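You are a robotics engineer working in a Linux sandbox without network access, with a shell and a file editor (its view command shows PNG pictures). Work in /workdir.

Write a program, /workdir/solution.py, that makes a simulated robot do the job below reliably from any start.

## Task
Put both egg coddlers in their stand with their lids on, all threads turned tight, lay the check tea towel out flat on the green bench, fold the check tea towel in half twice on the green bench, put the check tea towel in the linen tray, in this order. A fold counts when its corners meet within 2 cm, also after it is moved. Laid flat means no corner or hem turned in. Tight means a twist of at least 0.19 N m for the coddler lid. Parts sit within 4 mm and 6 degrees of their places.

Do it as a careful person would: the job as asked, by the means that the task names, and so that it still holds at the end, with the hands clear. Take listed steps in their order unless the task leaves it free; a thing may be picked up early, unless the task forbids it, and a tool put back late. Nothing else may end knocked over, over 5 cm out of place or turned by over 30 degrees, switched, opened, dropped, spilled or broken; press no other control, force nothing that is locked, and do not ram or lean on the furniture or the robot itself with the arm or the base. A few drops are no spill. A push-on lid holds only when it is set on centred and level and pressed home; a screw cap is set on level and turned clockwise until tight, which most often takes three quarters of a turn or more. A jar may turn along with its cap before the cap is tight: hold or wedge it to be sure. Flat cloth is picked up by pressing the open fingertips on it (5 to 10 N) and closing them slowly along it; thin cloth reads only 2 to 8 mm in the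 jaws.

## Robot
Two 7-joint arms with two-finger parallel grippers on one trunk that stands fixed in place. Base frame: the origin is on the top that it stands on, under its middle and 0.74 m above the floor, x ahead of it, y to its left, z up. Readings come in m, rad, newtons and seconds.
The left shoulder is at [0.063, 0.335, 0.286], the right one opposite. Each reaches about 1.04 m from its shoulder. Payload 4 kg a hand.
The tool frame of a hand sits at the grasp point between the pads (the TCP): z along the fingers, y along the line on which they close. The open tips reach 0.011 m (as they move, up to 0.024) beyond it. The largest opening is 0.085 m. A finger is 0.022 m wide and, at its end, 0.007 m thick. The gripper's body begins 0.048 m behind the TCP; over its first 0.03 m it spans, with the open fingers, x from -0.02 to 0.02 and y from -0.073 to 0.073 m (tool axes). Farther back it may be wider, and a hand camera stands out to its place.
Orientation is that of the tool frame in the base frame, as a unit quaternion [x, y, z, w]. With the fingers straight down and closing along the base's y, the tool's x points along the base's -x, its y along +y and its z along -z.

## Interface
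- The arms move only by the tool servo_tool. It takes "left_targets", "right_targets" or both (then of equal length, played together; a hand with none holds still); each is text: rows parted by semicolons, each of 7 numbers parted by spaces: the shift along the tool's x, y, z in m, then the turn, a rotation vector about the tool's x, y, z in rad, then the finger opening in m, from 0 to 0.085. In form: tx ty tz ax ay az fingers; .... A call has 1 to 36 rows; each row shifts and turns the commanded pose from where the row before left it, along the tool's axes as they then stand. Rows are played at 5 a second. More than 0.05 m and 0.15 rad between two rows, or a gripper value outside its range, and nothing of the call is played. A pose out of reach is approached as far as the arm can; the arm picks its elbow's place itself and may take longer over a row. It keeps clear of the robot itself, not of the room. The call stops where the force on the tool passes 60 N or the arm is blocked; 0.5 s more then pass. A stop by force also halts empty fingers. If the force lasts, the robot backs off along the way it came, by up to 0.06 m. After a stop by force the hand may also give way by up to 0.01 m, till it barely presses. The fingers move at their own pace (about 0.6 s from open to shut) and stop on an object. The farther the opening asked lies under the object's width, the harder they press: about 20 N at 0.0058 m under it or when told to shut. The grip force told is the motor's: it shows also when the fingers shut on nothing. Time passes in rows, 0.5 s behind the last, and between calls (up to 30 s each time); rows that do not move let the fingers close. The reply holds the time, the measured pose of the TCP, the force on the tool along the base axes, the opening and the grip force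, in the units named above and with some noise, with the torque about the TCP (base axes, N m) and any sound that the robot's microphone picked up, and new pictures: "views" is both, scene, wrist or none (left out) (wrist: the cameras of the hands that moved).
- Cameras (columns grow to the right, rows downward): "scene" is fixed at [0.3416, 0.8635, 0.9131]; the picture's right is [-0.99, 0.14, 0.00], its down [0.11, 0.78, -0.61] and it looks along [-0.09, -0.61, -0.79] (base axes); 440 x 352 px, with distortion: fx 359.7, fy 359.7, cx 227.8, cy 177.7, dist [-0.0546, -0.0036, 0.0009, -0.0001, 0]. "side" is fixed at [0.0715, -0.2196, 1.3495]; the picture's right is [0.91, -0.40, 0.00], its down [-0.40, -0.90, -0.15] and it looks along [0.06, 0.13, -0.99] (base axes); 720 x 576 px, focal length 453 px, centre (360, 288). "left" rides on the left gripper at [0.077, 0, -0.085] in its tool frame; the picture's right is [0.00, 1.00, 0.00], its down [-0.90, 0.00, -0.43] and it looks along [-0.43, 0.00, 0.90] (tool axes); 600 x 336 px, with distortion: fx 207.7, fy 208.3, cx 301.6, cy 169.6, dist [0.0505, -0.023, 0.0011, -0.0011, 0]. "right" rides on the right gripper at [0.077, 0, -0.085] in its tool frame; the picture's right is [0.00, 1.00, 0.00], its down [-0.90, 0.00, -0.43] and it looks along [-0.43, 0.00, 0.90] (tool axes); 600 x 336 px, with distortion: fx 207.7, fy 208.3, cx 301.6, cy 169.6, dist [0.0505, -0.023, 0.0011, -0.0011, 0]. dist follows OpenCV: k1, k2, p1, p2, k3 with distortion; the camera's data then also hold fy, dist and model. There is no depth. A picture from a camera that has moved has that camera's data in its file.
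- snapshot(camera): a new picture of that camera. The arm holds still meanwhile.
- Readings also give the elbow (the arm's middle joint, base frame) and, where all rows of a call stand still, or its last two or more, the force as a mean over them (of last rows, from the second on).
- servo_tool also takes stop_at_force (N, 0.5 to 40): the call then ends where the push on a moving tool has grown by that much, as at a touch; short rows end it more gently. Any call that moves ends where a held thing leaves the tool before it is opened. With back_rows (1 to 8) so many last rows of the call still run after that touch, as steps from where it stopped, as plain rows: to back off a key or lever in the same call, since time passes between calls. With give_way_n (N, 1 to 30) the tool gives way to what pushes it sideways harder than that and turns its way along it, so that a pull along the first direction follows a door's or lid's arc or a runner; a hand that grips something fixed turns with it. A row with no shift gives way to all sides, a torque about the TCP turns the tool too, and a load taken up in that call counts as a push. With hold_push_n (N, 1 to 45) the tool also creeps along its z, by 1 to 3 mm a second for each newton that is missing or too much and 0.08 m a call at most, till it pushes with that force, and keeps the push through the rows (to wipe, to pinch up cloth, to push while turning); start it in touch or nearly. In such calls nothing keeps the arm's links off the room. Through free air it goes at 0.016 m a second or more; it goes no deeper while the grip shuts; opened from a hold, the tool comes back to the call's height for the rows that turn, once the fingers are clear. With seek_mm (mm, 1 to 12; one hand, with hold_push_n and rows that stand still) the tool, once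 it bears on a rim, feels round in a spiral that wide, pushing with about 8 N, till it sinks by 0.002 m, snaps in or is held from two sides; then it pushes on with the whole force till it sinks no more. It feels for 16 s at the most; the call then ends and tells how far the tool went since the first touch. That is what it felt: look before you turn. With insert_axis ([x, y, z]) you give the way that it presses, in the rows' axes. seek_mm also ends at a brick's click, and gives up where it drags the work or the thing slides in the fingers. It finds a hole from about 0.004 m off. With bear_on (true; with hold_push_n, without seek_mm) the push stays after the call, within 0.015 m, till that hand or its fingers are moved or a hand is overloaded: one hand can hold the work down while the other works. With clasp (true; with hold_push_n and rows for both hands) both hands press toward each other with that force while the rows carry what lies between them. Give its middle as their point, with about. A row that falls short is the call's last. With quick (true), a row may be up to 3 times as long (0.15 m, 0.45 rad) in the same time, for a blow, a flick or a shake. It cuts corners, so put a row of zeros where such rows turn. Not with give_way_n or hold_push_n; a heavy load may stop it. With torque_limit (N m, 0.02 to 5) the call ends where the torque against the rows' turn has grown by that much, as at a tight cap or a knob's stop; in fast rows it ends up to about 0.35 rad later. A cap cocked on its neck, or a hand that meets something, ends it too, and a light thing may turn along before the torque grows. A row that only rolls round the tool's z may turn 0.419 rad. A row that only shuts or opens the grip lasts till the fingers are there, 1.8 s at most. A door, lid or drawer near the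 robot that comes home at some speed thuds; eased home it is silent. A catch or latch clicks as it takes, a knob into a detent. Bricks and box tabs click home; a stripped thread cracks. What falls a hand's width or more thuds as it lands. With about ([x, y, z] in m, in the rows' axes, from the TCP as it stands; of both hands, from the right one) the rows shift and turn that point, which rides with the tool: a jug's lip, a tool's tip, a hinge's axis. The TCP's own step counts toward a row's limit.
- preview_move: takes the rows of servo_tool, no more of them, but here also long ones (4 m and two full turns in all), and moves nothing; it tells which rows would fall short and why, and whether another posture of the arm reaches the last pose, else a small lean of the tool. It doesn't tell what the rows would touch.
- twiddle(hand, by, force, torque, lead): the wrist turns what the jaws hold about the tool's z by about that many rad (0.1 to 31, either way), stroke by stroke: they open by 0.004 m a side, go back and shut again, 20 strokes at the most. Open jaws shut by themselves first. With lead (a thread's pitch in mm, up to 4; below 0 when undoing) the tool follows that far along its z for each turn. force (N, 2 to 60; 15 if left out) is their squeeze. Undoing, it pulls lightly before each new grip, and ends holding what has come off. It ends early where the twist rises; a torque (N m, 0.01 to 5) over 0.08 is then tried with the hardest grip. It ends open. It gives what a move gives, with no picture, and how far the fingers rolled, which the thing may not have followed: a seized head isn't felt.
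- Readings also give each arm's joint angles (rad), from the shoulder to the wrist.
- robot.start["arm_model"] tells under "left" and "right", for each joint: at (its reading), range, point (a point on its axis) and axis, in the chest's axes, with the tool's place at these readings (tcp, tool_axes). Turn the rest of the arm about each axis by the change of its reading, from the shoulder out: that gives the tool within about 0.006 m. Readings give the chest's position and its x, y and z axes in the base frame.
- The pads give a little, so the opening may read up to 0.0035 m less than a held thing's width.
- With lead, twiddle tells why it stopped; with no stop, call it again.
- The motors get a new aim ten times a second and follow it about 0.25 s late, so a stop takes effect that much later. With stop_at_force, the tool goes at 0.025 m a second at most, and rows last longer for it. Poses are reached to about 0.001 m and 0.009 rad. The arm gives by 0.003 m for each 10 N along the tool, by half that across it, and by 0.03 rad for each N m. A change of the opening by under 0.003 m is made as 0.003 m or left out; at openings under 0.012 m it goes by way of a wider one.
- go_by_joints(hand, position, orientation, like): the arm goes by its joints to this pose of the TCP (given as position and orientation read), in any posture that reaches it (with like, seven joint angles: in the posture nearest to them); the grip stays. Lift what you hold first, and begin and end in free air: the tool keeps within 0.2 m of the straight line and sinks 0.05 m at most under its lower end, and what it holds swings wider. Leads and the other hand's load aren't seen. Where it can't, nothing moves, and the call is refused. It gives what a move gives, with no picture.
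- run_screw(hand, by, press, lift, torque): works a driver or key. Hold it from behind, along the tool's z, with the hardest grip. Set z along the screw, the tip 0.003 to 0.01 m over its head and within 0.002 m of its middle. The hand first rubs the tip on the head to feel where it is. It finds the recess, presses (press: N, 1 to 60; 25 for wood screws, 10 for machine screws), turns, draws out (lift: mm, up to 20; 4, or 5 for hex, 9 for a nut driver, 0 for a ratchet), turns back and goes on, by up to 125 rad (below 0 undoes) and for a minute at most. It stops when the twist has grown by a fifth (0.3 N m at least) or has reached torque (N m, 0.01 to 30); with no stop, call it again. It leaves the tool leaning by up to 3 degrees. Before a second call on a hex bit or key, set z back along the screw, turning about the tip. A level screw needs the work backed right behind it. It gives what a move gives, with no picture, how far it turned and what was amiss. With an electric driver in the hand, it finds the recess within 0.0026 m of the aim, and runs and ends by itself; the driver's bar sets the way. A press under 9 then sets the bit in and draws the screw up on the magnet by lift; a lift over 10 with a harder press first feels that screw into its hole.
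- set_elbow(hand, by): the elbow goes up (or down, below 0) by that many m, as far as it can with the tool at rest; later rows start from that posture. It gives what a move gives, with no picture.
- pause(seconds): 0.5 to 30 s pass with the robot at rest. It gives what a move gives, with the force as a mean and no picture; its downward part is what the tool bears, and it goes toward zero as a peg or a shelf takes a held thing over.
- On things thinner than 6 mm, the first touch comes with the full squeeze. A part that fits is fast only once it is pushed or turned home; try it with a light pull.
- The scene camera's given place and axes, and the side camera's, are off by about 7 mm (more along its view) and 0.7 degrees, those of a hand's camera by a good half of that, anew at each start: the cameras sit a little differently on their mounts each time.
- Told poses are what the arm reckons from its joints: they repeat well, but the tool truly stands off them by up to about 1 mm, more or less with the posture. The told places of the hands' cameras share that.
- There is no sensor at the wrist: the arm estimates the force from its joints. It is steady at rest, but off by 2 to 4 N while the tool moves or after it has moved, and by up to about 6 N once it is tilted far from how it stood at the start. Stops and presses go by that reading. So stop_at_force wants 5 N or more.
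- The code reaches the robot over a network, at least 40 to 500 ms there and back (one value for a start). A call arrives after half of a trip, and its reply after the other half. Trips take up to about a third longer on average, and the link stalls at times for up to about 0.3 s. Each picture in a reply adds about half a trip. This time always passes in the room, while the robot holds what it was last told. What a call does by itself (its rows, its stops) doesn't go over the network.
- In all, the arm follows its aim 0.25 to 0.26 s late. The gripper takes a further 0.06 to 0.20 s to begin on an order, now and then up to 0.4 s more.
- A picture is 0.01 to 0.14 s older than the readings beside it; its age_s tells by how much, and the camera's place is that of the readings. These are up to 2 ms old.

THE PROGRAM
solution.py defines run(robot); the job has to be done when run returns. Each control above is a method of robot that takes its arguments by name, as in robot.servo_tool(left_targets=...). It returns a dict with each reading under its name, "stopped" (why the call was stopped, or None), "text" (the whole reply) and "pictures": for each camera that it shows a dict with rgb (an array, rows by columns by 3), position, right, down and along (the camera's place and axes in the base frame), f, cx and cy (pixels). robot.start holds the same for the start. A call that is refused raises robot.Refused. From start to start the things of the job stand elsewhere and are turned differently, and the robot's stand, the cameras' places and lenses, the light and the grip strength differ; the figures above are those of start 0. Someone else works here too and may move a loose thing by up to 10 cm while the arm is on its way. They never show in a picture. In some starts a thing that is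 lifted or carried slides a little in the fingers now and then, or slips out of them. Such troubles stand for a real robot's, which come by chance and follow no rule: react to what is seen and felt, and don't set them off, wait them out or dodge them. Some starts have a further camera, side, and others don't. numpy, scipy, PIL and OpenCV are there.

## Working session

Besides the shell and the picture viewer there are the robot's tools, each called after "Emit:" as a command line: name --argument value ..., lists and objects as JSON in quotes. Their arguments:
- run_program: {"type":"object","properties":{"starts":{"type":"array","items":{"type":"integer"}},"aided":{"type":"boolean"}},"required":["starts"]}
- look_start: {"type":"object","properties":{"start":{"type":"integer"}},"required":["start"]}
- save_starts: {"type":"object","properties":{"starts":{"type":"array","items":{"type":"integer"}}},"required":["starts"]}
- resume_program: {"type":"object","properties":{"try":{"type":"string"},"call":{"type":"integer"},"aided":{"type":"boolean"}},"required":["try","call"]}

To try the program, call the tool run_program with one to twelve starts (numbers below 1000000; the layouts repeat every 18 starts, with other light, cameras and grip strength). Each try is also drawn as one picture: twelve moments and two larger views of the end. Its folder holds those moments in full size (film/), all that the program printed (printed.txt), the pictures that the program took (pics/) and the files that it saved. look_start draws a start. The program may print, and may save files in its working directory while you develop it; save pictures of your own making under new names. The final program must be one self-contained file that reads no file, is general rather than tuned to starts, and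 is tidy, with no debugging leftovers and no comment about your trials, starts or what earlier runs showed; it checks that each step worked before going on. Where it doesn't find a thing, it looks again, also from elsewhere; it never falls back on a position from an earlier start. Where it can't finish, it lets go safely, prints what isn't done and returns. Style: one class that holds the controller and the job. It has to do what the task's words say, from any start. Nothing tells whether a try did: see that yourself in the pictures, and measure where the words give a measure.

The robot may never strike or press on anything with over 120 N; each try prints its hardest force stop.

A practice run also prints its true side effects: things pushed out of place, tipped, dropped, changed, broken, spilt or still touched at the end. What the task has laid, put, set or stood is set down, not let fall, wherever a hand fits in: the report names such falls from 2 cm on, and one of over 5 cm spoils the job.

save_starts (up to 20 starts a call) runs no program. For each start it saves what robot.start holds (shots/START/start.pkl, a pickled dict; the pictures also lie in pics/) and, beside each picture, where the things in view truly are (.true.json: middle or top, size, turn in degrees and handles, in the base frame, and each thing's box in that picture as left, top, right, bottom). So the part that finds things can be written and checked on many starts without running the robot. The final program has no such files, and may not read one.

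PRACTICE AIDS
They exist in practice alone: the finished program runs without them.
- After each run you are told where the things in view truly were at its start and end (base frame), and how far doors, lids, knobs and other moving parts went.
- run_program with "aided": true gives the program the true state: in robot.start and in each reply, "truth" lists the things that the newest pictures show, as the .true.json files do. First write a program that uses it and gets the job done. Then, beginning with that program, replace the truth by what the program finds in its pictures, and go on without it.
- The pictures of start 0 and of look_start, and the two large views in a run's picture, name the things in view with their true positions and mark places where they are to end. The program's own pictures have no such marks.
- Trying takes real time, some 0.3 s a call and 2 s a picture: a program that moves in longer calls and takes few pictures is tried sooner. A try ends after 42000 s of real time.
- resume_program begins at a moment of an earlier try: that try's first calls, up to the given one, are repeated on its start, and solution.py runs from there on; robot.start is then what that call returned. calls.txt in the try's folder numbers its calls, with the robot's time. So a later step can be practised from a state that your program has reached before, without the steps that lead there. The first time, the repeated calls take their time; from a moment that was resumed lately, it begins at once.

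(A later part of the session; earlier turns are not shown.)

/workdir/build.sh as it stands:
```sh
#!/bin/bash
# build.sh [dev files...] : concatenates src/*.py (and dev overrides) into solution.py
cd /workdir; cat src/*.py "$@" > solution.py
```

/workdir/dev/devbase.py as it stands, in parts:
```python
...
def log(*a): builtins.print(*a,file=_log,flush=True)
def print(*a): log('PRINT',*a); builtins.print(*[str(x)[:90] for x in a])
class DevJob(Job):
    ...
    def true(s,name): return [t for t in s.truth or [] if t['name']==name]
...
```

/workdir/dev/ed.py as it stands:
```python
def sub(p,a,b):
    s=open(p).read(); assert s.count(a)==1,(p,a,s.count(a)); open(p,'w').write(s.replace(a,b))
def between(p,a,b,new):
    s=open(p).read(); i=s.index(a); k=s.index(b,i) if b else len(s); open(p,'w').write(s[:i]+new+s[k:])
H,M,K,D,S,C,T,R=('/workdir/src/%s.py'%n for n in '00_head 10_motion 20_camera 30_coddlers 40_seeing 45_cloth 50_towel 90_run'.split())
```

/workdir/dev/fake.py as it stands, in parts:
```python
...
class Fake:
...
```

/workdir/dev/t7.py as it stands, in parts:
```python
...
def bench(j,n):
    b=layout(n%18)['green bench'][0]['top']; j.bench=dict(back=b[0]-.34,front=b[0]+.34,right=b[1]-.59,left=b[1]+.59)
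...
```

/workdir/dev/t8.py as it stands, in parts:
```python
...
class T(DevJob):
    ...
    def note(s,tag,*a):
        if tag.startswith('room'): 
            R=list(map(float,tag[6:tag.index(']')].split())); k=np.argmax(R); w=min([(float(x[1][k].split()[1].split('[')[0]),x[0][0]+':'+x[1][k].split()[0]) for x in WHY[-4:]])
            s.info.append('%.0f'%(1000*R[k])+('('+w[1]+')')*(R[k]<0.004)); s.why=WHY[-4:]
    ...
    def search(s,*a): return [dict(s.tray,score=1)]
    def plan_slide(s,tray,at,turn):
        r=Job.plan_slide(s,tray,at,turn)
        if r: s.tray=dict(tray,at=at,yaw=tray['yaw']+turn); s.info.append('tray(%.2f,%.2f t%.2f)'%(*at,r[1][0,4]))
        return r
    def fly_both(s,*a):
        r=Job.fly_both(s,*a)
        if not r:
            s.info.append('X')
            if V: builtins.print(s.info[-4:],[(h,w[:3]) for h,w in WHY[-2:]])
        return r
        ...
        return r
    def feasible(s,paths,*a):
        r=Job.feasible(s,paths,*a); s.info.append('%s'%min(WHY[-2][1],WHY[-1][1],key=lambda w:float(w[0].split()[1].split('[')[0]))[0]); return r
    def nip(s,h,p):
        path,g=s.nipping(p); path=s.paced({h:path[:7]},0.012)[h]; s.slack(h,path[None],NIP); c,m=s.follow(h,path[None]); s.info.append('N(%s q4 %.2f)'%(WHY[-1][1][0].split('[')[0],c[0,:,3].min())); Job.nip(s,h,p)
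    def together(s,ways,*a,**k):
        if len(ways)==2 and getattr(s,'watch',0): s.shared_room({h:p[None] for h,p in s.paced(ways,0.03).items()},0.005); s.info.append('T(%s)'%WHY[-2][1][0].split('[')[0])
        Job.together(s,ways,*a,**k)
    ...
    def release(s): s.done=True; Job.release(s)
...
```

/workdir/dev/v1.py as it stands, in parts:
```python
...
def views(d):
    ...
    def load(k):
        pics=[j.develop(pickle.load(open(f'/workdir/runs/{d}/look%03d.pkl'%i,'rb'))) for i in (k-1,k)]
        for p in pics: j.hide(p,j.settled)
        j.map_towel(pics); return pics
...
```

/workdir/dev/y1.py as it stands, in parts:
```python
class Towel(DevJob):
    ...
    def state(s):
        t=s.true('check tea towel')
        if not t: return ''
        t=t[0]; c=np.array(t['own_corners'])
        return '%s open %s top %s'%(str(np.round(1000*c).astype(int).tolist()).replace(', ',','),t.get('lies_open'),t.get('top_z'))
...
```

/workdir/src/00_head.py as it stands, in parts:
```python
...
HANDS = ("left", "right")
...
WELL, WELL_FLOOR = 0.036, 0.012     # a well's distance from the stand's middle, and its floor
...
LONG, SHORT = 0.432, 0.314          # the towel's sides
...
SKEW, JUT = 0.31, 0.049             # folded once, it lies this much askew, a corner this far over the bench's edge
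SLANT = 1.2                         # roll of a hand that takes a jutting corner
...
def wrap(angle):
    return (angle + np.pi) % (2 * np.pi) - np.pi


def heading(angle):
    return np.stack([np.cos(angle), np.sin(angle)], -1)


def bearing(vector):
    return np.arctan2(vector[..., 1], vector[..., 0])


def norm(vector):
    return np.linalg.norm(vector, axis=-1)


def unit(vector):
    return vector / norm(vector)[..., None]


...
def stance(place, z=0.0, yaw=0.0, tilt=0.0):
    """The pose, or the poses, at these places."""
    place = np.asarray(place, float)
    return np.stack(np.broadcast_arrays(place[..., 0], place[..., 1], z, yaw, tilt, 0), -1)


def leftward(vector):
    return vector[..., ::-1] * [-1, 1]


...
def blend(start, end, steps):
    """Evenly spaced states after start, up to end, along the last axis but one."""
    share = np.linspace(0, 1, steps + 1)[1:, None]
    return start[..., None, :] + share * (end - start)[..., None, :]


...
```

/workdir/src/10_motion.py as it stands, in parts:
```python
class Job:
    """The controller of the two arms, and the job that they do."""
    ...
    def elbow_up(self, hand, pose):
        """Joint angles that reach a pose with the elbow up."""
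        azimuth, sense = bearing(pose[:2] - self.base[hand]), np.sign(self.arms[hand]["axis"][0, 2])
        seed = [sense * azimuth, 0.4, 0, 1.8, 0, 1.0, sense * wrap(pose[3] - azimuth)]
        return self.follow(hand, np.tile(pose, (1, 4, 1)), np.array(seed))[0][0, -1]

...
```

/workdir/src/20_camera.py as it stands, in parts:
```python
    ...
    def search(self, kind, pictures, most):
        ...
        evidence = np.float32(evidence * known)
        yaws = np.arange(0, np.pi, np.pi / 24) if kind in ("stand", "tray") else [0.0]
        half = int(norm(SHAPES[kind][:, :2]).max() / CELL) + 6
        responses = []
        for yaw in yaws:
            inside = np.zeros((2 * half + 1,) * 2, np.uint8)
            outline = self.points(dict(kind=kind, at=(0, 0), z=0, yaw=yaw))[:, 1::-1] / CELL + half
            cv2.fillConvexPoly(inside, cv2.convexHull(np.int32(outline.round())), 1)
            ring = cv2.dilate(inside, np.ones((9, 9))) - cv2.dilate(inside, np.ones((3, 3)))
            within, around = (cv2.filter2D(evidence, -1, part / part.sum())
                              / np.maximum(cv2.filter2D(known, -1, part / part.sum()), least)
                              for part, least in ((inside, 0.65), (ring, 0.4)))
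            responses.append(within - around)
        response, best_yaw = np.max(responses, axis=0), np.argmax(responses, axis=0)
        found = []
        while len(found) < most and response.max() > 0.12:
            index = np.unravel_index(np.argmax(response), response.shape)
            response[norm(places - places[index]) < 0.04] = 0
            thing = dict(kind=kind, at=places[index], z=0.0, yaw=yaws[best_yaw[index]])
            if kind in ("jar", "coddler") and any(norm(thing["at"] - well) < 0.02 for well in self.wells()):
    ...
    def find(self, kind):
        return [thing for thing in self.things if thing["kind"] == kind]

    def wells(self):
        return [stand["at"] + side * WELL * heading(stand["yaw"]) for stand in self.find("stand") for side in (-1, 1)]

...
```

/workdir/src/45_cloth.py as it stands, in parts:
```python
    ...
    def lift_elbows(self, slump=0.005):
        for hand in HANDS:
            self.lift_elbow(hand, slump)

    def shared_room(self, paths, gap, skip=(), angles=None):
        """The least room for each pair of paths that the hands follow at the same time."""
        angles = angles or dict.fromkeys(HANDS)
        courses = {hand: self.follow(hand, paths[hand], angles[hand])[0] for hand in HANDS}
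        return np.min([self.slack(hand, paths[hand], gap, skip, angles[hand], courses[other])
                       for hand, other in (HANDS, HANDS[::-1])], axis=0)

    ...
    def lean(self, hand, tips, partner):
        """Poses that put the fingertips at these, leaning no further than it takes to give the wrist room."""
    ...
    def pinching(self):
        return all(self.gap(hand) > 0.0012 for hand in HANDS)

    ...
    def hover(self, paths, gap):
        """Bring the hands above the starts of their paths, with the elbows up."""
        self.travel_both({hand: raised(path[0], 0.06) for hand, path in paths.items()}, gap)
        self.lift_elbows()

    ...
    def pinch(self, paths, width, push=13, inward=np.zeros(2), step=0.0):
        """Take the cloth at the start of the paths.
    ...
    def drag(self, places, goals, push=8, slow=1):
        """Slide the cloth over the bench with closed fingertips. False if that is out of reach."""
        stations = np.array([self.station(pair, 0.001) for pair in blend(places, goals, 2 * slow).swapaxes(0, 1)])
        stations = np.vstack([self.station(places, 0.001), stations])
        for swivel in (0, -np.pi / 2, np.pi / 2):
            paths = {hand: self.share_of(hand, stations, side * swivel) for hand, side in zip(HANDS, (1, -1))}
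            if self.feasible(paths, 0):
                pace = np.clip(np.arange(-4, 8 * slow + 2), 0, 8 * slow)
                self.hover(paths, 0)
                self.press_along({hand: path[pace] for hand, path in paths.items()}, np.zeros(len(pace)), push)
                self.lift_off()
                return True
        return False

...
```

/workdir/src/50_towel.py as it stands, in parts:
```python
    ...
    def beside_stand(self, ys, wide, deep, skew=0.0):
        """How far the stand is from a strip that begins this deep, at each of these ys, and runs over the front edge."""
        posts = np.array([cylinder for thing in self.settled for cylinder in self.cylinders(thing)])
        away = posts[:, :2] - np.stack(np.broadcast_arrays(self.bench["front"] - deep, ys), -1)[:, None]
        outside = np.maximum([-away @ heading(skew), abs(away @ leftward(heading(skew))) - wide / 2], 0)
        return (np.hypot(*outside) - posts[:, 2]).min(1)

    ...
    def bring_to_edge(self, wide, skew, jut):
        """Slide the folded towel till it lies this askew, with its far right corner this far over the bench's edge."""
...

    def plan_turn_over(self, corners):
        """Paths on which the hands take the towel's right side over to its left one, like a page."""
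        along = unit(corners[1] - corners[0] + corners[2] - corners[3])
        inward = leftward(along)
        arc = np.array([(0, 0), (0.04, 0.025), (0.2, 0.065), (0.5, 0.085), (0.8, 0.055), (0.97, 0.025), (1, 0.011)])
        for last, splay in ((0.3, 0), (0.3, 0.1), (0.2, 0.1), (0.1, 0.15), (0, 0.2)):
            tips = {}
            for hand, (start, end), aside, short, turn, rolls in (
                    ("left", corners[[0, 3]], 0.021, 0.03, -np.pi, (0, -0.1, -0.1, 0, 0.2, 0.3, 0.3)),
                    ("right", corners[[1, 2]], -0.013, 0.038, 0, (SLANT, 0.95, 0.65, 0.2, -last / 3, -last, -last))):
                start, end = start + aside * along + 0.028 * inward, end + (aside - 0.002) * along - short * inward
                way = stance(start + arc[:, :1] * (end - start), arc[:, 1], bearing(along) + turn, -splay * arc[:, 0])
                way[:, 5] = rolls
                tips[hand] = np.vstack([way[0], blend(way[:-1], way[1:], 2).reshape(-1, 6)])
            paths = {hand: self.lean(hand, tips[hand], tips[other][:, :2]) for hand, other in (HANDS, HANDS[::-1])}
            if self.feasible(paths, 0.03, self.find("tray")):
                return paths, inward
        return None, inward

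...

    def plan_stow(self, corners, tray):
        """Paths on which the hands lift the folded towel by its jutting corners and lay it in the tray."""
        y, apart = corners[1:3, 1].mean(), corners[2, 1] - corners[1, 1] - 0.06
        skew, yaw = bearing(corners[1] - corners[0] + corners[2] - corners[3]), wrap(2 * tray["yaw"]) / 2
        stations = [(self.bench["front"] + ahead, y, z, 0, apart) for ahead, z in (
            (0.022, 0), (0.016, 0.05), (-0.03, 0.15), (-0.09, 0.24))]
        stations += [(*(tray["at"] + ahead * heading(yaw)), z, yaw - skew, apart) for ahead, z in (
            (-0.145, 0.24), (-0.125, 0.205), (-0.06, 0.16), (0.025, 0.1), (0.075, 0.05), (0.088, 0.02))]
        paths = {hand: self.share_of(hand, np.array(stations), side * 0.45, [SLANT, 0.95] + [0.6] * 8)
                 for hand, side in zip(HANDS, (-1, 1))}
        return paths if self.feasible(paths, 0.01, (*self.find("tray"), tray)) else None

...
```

```bash
cd /workdir; python3 - <<'P'
exec(open('/workdir/dev/ed.py').read())
between(C,"    def feasible(","    def fly_both(",'''    def leeway(self, paths, gap, skip=()):
        """The least room on two paths that the hands follow together, starting with their elbows up."""
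        angles = {hand: self.elbow_up(hand, path[0])[None] for hand, path in paths.items()}
        return self.shared_room({hand: path[None] for hand, path in paths.items()}, gap, skip, angles)[0]

''')
sub(C,"if self.feasible(paths, 0):","if self.leeway(paths, 0) > 0:")
sub(T,"""if self.feasible(paths, 0.01, (*self.find("tray"), tray)) else""","""if self.leeway(paths, 0.01, (*self.find("tray"), tray)) > 0 else""")
between(T,"    def plan_turn_over(","    def plan_stow(",'''    def turning_over(self, corners, last, splay):
        """Paths on which the hands take the towel's right side over to its left one, like a page.

        The hands end leaning to the left by last, and they lean apart by splay on the way.
        """
        along = unit(corners[1] - corners[0] + corners[2] - corners[3])
        shares = np.array([0, 0.04, 0.2, 0.5, 0.8, 0.97, 1])
        heights = (0, 0.025, 0.065, 0.085, 0.055, 0.025, 0.011)
        tips = {}
        for hand, (start, end), aside, short, turn, rolls in (
                ("left", corners[[0, 3]], 0.021, 0.03, -np.pi, (0, -0.05, 0, 0.1, 0.25, 0.3, 0.3)),
                ("right", corners[[1, 2]], -0.013, 0.038, 0, (SLANT, 0.95, 0.65, 0.25, -last / 3, -last, -last))):
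            start = start + aside * along + 0.028 * leftward(along)
            end = end + (aside - 0.002) * along - short * leftward(along)
            way = stance(start + np.outer(shares, end - start), heights, bearing(along) + turn,
                         -splay * np.minimum(3 * shares, 1))
            way[:, 5] = rolls
            tips[hand] = np.vstack([way[0], *blend(way[:-1], way[1:], 2)])
        return {hand: self.lean(hand, tips[hand], tips[other][:, :2]) for hand, other in (HANDS, HANDS[::-1])}

    def fold_again(self):
        """Take both layers at the jutting corner and at the first fold, and turn the right half over the left."""
        corners = self.bring_to_edge(SHORT, SKEW, JUT)
        plans = [self.turning_over(corners, last, splay) for last in (0.3, 0.15) for splay in (0.05, 0.1, 0.15, 0.2)]
        rooms = [min(self.leeway({hand: path[part] for hand, path in paths.items()}, 0.03, self.find("tray"))
                     for part in (slice(7), slice(6, None))) for paths in plans]
        if max(rooms) <= 0:
            raise RuntimeError("the towel's corners are out of reach")
        paths = plans[np.argmax(np.minimum(rooms, 0.012))]
        self.note("sides: plans %s" % np.round(rooms, 3))
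        self.hover(paths, 0.042)
        self.nip("right", paths["right"][0])
        self.lift_elbows()
        self.pinch({"left": paths["left"]}, 0.042, 13, -leftward(heading(paths["left"][0, 3])), 0.003)
        if self.pinching():
            self.together({hand: path[1:7] for hand, path in paths.items()})
            self.lift_elbows()
            self.together({hand: path[7:] for hand, path in paths.items()})
            self.note("turned over")
        self.release()

''')
s=open('/workdir/dev/t8.py').read()
s=s.replace("def feasible(s,paths,*a):\n        r=Job.feasible(s,paths,*a); s.info","def leeway(s,paths,*a):\n        r=Job.leeway(s,paths,*a)\n        if not getattr(s,'watch',0): s.info").replace("; return r\n    def nip","\n        return r\n    def nip").replace("        if tag.startswith('room'): ","        if tag.startswith('sides: plans'): s.info.append(tag[13:].replace('0.0','').replace('[','(').replace(']',')'))\n        if tag.startswith('room'): ")
open('/workdir/dev/t8.py','w').write(s)
P
./build.sh dev/devbase.py; python3 dev/t8.py -q 0 1 5 6 13 14 17 2>&1 | sed -E 's/\[[^]]*\]//g; s/N\([^)]*\)//g' | cut -c1-420
```

```text
0 ok sim 159 cpu 4 lane 0.000 | f1 24 | f2 y0.01 (03 18 14 1  22 18 14 1 )  T(bench@0/8 0.033) T(other@5/6 0.017) | edge other@12/25 0.009 y0.07 other@16/37 0.011  
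1 ok sim 196 cpu 4 tray(0.38,-0.49 t0.00) lane -0.105 | f1 24 | f2 y-0.03 (17 15 12 09 17 15 12 09)  T(bench@0/8 0.032) T(other@5/6 0.012) | edge other@12/25 0.009 y0.03 bench@1/37 0.020   tray(0.28,-0.39 t0.00)
5 ok sim 198 cpu 4 tray(0.42,-0.53 t0.00) lane -0.175 | f1 24 | f2 y0.01 (03 18 12 01 22 18 12 01)  T(other@7/8 0.028) T(joint@5/6 0.018) | edge other@12/25 0.009 y0.07 bench@1/37 0.020   tray(0.40,-0.30 t0.00)
6 ok sim 196 cpu 4 tray(0.42,-0.52 t0.00) lane -0.140 | f1 24 | f2 y-0.07 (14 21 24 24 24 24 24 24)  T(miss@0/8 0.010) T(other@5/6 0.004) | edge other@12/25 0.009 y-0.01 bench@1/37 0.020   tray(0.39,-0.39 t0.00)
13 ok sim 198 cpu 4 tray(0.42,-0.50 t0.00) lane -0.120 | f1 24 | f2 y-0.04 (14 24 24 24 24 24 24 24)  T(miss@0/8 0.010) T(other@5/6 0.012) | edge other@12/25 0.009 y0.02 bench@1/37 0.020   tray(0.35,-0.33 t0.00)
14 ok sim 194 cpu 4 tray(0.33,-0.32 t0.00) lane 0.035 | f1 21/0.05,0.05 | f2 y0.03 (-19 -06  05  08  1   1   08  08)  T(bench@0/8 0.033) T(joint@5/6 0.011) | edge other@12/25 0.009 y0.09 bench@1/37 0.020   tray(0.24,-0.10 t0.00)
17 ok sim 199 cpu 4 tray(0.38,-0.56 t0.00) lane -0.210 | f1 15 | f2 y0.01 (05 05 06 06 05 05 06 06)  T(other@4/8 0.017) T(things@5/6 0.006) | edge other@12/25 0.009 y0.06 bench@1/37 0.020   tray(0.30,-0.41 t0.00)
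```

```bash
cd /workdir; python3 - <<'P'
exec(open('/workdir/dev/ed.py').read())
sub(K,'''            ring = cv2.dilate(inside, np.ones((9, 9))) - cv2.dilate(inside, np.ones((3, 3)))
''','''            ring = cv2.dilate(inside, np.ones((9, 9))) - cv2.dilate(inside, np.ones((3, 3)))
            if kind == "tray":      # only its wall shows for sure
                inside -= cv2.erode(inside, np.ones((9, 9)))
''')
P
./build.sh dev/devbase.py; cat > dev/t9.py <<'P'
"""tray finding on the views of runs: t9.py RUN"""
exec(open('/workdir/dev/v1.py').read().split("if __name__=='__main__':\n    ims=[];lab=[]\n    for n in sys")[0])
import glob
for d in sorted(glob.glob('/workdir/runs/%s_start*/state.pkl'%sys.argv[1])):
    d=d.split('/')[-2]; j,out,load=views(d); txt=open(f'/workdir/runs/{d}/log.txt').read()
    ks=[int(k) for k in re.findall(r'VIEW pics (\d+)[^\n]*\n(?:   tray|PRINT Trying again: the tray|\[\d+\] \d+s VIEW)',txt)]
    ks=ks[:1]+ks[1:14][-7:]; o=[]
    for k in ks:
        pics=load(k); tr=[t for t in pics[1]['truth'] if t['name']=='dry tray'][0]; tw=[t for t in pics[1]['truth'] if 'towel' in t['name']][0]
        c=np.array((tr.get('centre') or tr['top'])[:2]); f=sorted(j.search('tray',pics,2),key=lambda t:-t['score'])
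        full=norm(np.array(tw['centre'][:2])-c)<0.1
        o.append('%s%d:%s'%('F' if full else '',k,'%d,%d(%.2f/%.2f)'%(1000*norm(f[0]['at']-c),abs(np.degrees(wrap(2*(f[0]['yaw']-np.radians(tr['yaw']+90)))/2)),f[0]['score'],f[-1]['score']*(len(f)>1 and norm(f[1]['at']-f[0]['at'])>.01)) if f else None))
    builtins.print(d[-3:],*o,flush=True)
P
time python3 dev/t9.py 036 2>&1 | tail -14
```

```text
Traceback (most recent call last):
  File "/workdir/dev/t9.py", line 13, in <module>
    builtins.print(d[-3:],*o,flush=True)
    ^^^^^^^^
NameError: name 'builtins' is not defined. Did you forget to import 'builtins'?
real	0m8.436s
user	0m7.866s
sys	0m0.340s
```

```bash
cd /workdir; sed -i 's/^import glob/import glob,builtins/' dev/t9.py; cat > /tmp/a.py <<'P'
import sys; sys.argv=['x','99']
src=open('/workdir/dev/t8.py').read().split("V='-v'")[0]; exec(src); V=0;Q=0
for n in range(18):
    r=Fake(n); s=r.job=T(r); b=s.true('green bench')[0]['top']; s.bench=dict(back=b[0]-.34,front=b[0]+.34,right=b[1]-.59,left=b[1]+.59); F=s.bench['front']
    t=s.true('coddler stand')[0]; st=dict(kind='stand',at=np.array(t['centre'][:2]),z=0,yaw=np.radians(t['yaw']+90)); s.things=[st]; s.settled=[st]+[dict(kind='coddler',at=w,z=WELL_FLOOR,yaw=0) for w in s.wells()]
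    end=F+JUT-SHORT/2*np.sin(SKEW)-(LONG/2-.021)*np.cos(SKEW); ym=np.array([.015,-.02,-.04,-.07])
    builtins.print(n,'F %.3f'%F,st['at'],t['yaw'],(1000*s.beside_stand(ym-.06,SHORT,F-end+.02,SKEW)).round())
P
python3 /tmp/a.py; time python3 dev/t9.py 036 2>&1 | tail -14
```

```text
0 F 0.575 [0.172 0.228] -160.0 [127. 148. 162. 185.]
1 F 0.525 [0.287 0.205] 6.0 [18. 51. 70. 99.]
2 F 0.525 [0.307 0.481] -20.0 [282. 315. 334. 363.]
3 F 0.525 [0.233 0.194] -174.0 [ 26.  58.  76. 105.]
4 F 0.525 [0.195 0.207] -172.0 [ 61.  87. 104. 130.]
5 F 0.575 [0.173 0.091] -104.0 [79. 77. 81. 93.]
6 F 0.575 [0.388 0.156] -58.0 [-18.  16.  35.  63.]
7 F 0.575 [0.317 0.423] -25.0 [241. 274. 293. 322.]
8 F 0.575 [0.251 0.275] -127.0 [117. 150. 169. 198.]
9 F 0.575 [0.445 0.294] -162.0 [ 69. 102. 121. 150.]
10 F 0.575 [0.149 0.109] -48.0 [112. 122. 131. 148.]
11 F 0.575 [0.315 0.295] 90.0 [135. 168. 187. 216.]
12 F 0.525 [0.24  0.231] -18.0 [ 64.  97. 116. 144.]
13 F 0.575 [0.338 0.19 ] 159.0 [11. 44. 63. 92.]
14 F 0.475 [0.335 0.437] 76.0 [225. 259. 278. 306.]
15 F 0.575 [0.201 0.205] -16.0 [109. 128. 141. 162.]
16 F 0.475 [0.036 0.636] 49.0 [494. 528. 547. 575.]
17 F 0.525 [0.174 0.094] -15.0 [54. 64. 70. 77.]
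200 32:2,0(0.66/0.00) F73:1,0(0.67/0.33) F77:2,0(0.61/0.33) F81:2,0(0.68/0.35) F85:2,0(0.63/0.32) F89:2,0(0.67/0.34) F93:1,0(0.67/0.34) F97:2,0(0.63/0.34)
202 31:1,0(0.65/0.00) 33:1,0(0.64/0.00) 35:2,0(0.63/0.24) 52:1,0(0.62/0.25) 58:2,0(0.63/0.24) F62:2,0(0.64/0.27) F64:2,0(0.65/0.20) F66:1,0(0.63/0.19)
203 32:4,0(0.59/0.00) 36:3,0(0.50/0.11) 55:3,0(0.47/0.11) 61:3,0(0.50/0.13) F65:3,0(0.52/0.32) F69:4,0(0.54/0.23) F71:3,0(0.55/0.26) F73:4,0(0.58/0.30)
204 33:2,0(0.66/0.19) 35:1,0(0.67/0.19) 37:3,0(0.66/0.27)
205 38:5,0(0.64/0.14) F79:5,0(0.64/0.16) F83:5,0(0.62/0.16) F87:5,0(0.62/0.16) F91:5,0(0.64/0.16) F95:5,0(0.63/0.16) F99:5,0(0.62/0.16) F103:5,0(0.63/0.15)
206 32:2,0(0.64/0.16) 36:3,0(0.67/0.22) 55:4,0(0.63/0.22) 61:3,0(0.66/0.20) F65:3,0(0.68/0.40) F67:4,0(0.68/0.41) 69:3,0(0.67/0.21) 86:3,0(0.69/0.23)
209 33:1,0(0.69/0.16) 35:1,0(0.70/0.16) 37:2,0(0.61/0.00) 54:2,0(0.61/0.00) 60:2,0(0.59/0.00) F64:3,0(0.56/0.34) F66:2,0(0.56/0.35) F68:1,0(0.67/0.17)
210 35:4,1(0.57/0.00) 37:4,1(0.57/0.00) 39:1,0(0.58/0.00)
212 37:5,0(0.61/0.00) 39:5,0(0.61/0.00) 41:2,0(0.48/0.22)
214 31:2,0(0.62/0.00) 33:2,0(0.61/0.00) 35:2,0(0.58/0.00) 64:1,0(0.62/0.20) 70:2,0(0.58/0.00) F74:1,0(0.63/0.30) F76:2,0(0.60/0.28) F78:1,0(0.62/0.25)
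215 30:1,0(0.65/0.15) 32:1,0(0.65/0.15) 34:0,0(0.63/0.18) 59:1,0(0.62/0.18) 65:0,0(0.64/0.19) F69:1,0(0.63/0.37) F71:1,0(0.64/0.36) F73:1,0(0.62/0.00)
real	1m8.653s
user	1m5.852s
sys	0m1.712s
```

```bash
cd /workdir; ls; wc -l src/*.py dev/*.py; cat build.sh
```

```text
build.sh
dev
pics
runs
shots
show_starts.py
solution.py
src
start0
tile.py
view
   162 src/00_head.py
   263 src/10_motion.py
   330 src/20_camera.py
   266 src/30_coddlers.py
    87 src/40_seeing.py
   256 src/45_cloth.py
   377 src/50_towel.py
    21 src/90_run.py
    93 dev/base.py
    14 dev/cam.py
     7 dev/crop.py
    11 dev/data.py
    50 dev/devbase.py
    17 dev/e1.py
    35 dev/e2.py
    17 dev/e3.py
    36 dev/e4.py
    39 dev/e5.py
    30 dev/e6.py
    35 dev/e7.py
     5 dev/ed.py
    20 dev/f2.py
    51 dev/fake.py
    30 dev/fit.py
    33 dev/kin0.py
     9 dev/layouts.py
     8 dev/mk.py
     2 dev/model.py
     9 dev/off.py
    16 dev/rc.py
    18 dev/s1.py
    12 dev/slides.py
     1 dev/states.py
    37 dev/t1.py
    32 dev/t4.py
    17 dev/t6.py
    23 dev/t7.py
    86 dev/t8.py
    13 dev/t9.py
     7 dev/top.py
     8 dev/tops.py
    35 dev/v1.py
    25 dev/x1.py
    32 dev/x2.py
     3 dev/x3.py
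    97 dev/x4.py
    50 dev/x5.py
    58 dev/x6.py
    20 dev/x7.py
    33 dev/x8.py
    38 dev/x9.py
    23 dev/xc.py
    39 dev/y1.py
     4 dev/y2.py
    13 dev/y3.py
    26 dev/z1.py
    21 dev/z2.py
    21 dev/z3.py
    18 dev/z4.py
    33 dev/z5.py
    16 dev/z6.py
     7 dev/z7.py
     9 dev/zz.py
  3204 total
#!/bin/bash
# build.sh [dev files...] : concatenates src/*.py (and dev overrides) into solution.py
cd /workdir; cat src/*.py "$@" > solution.py
```

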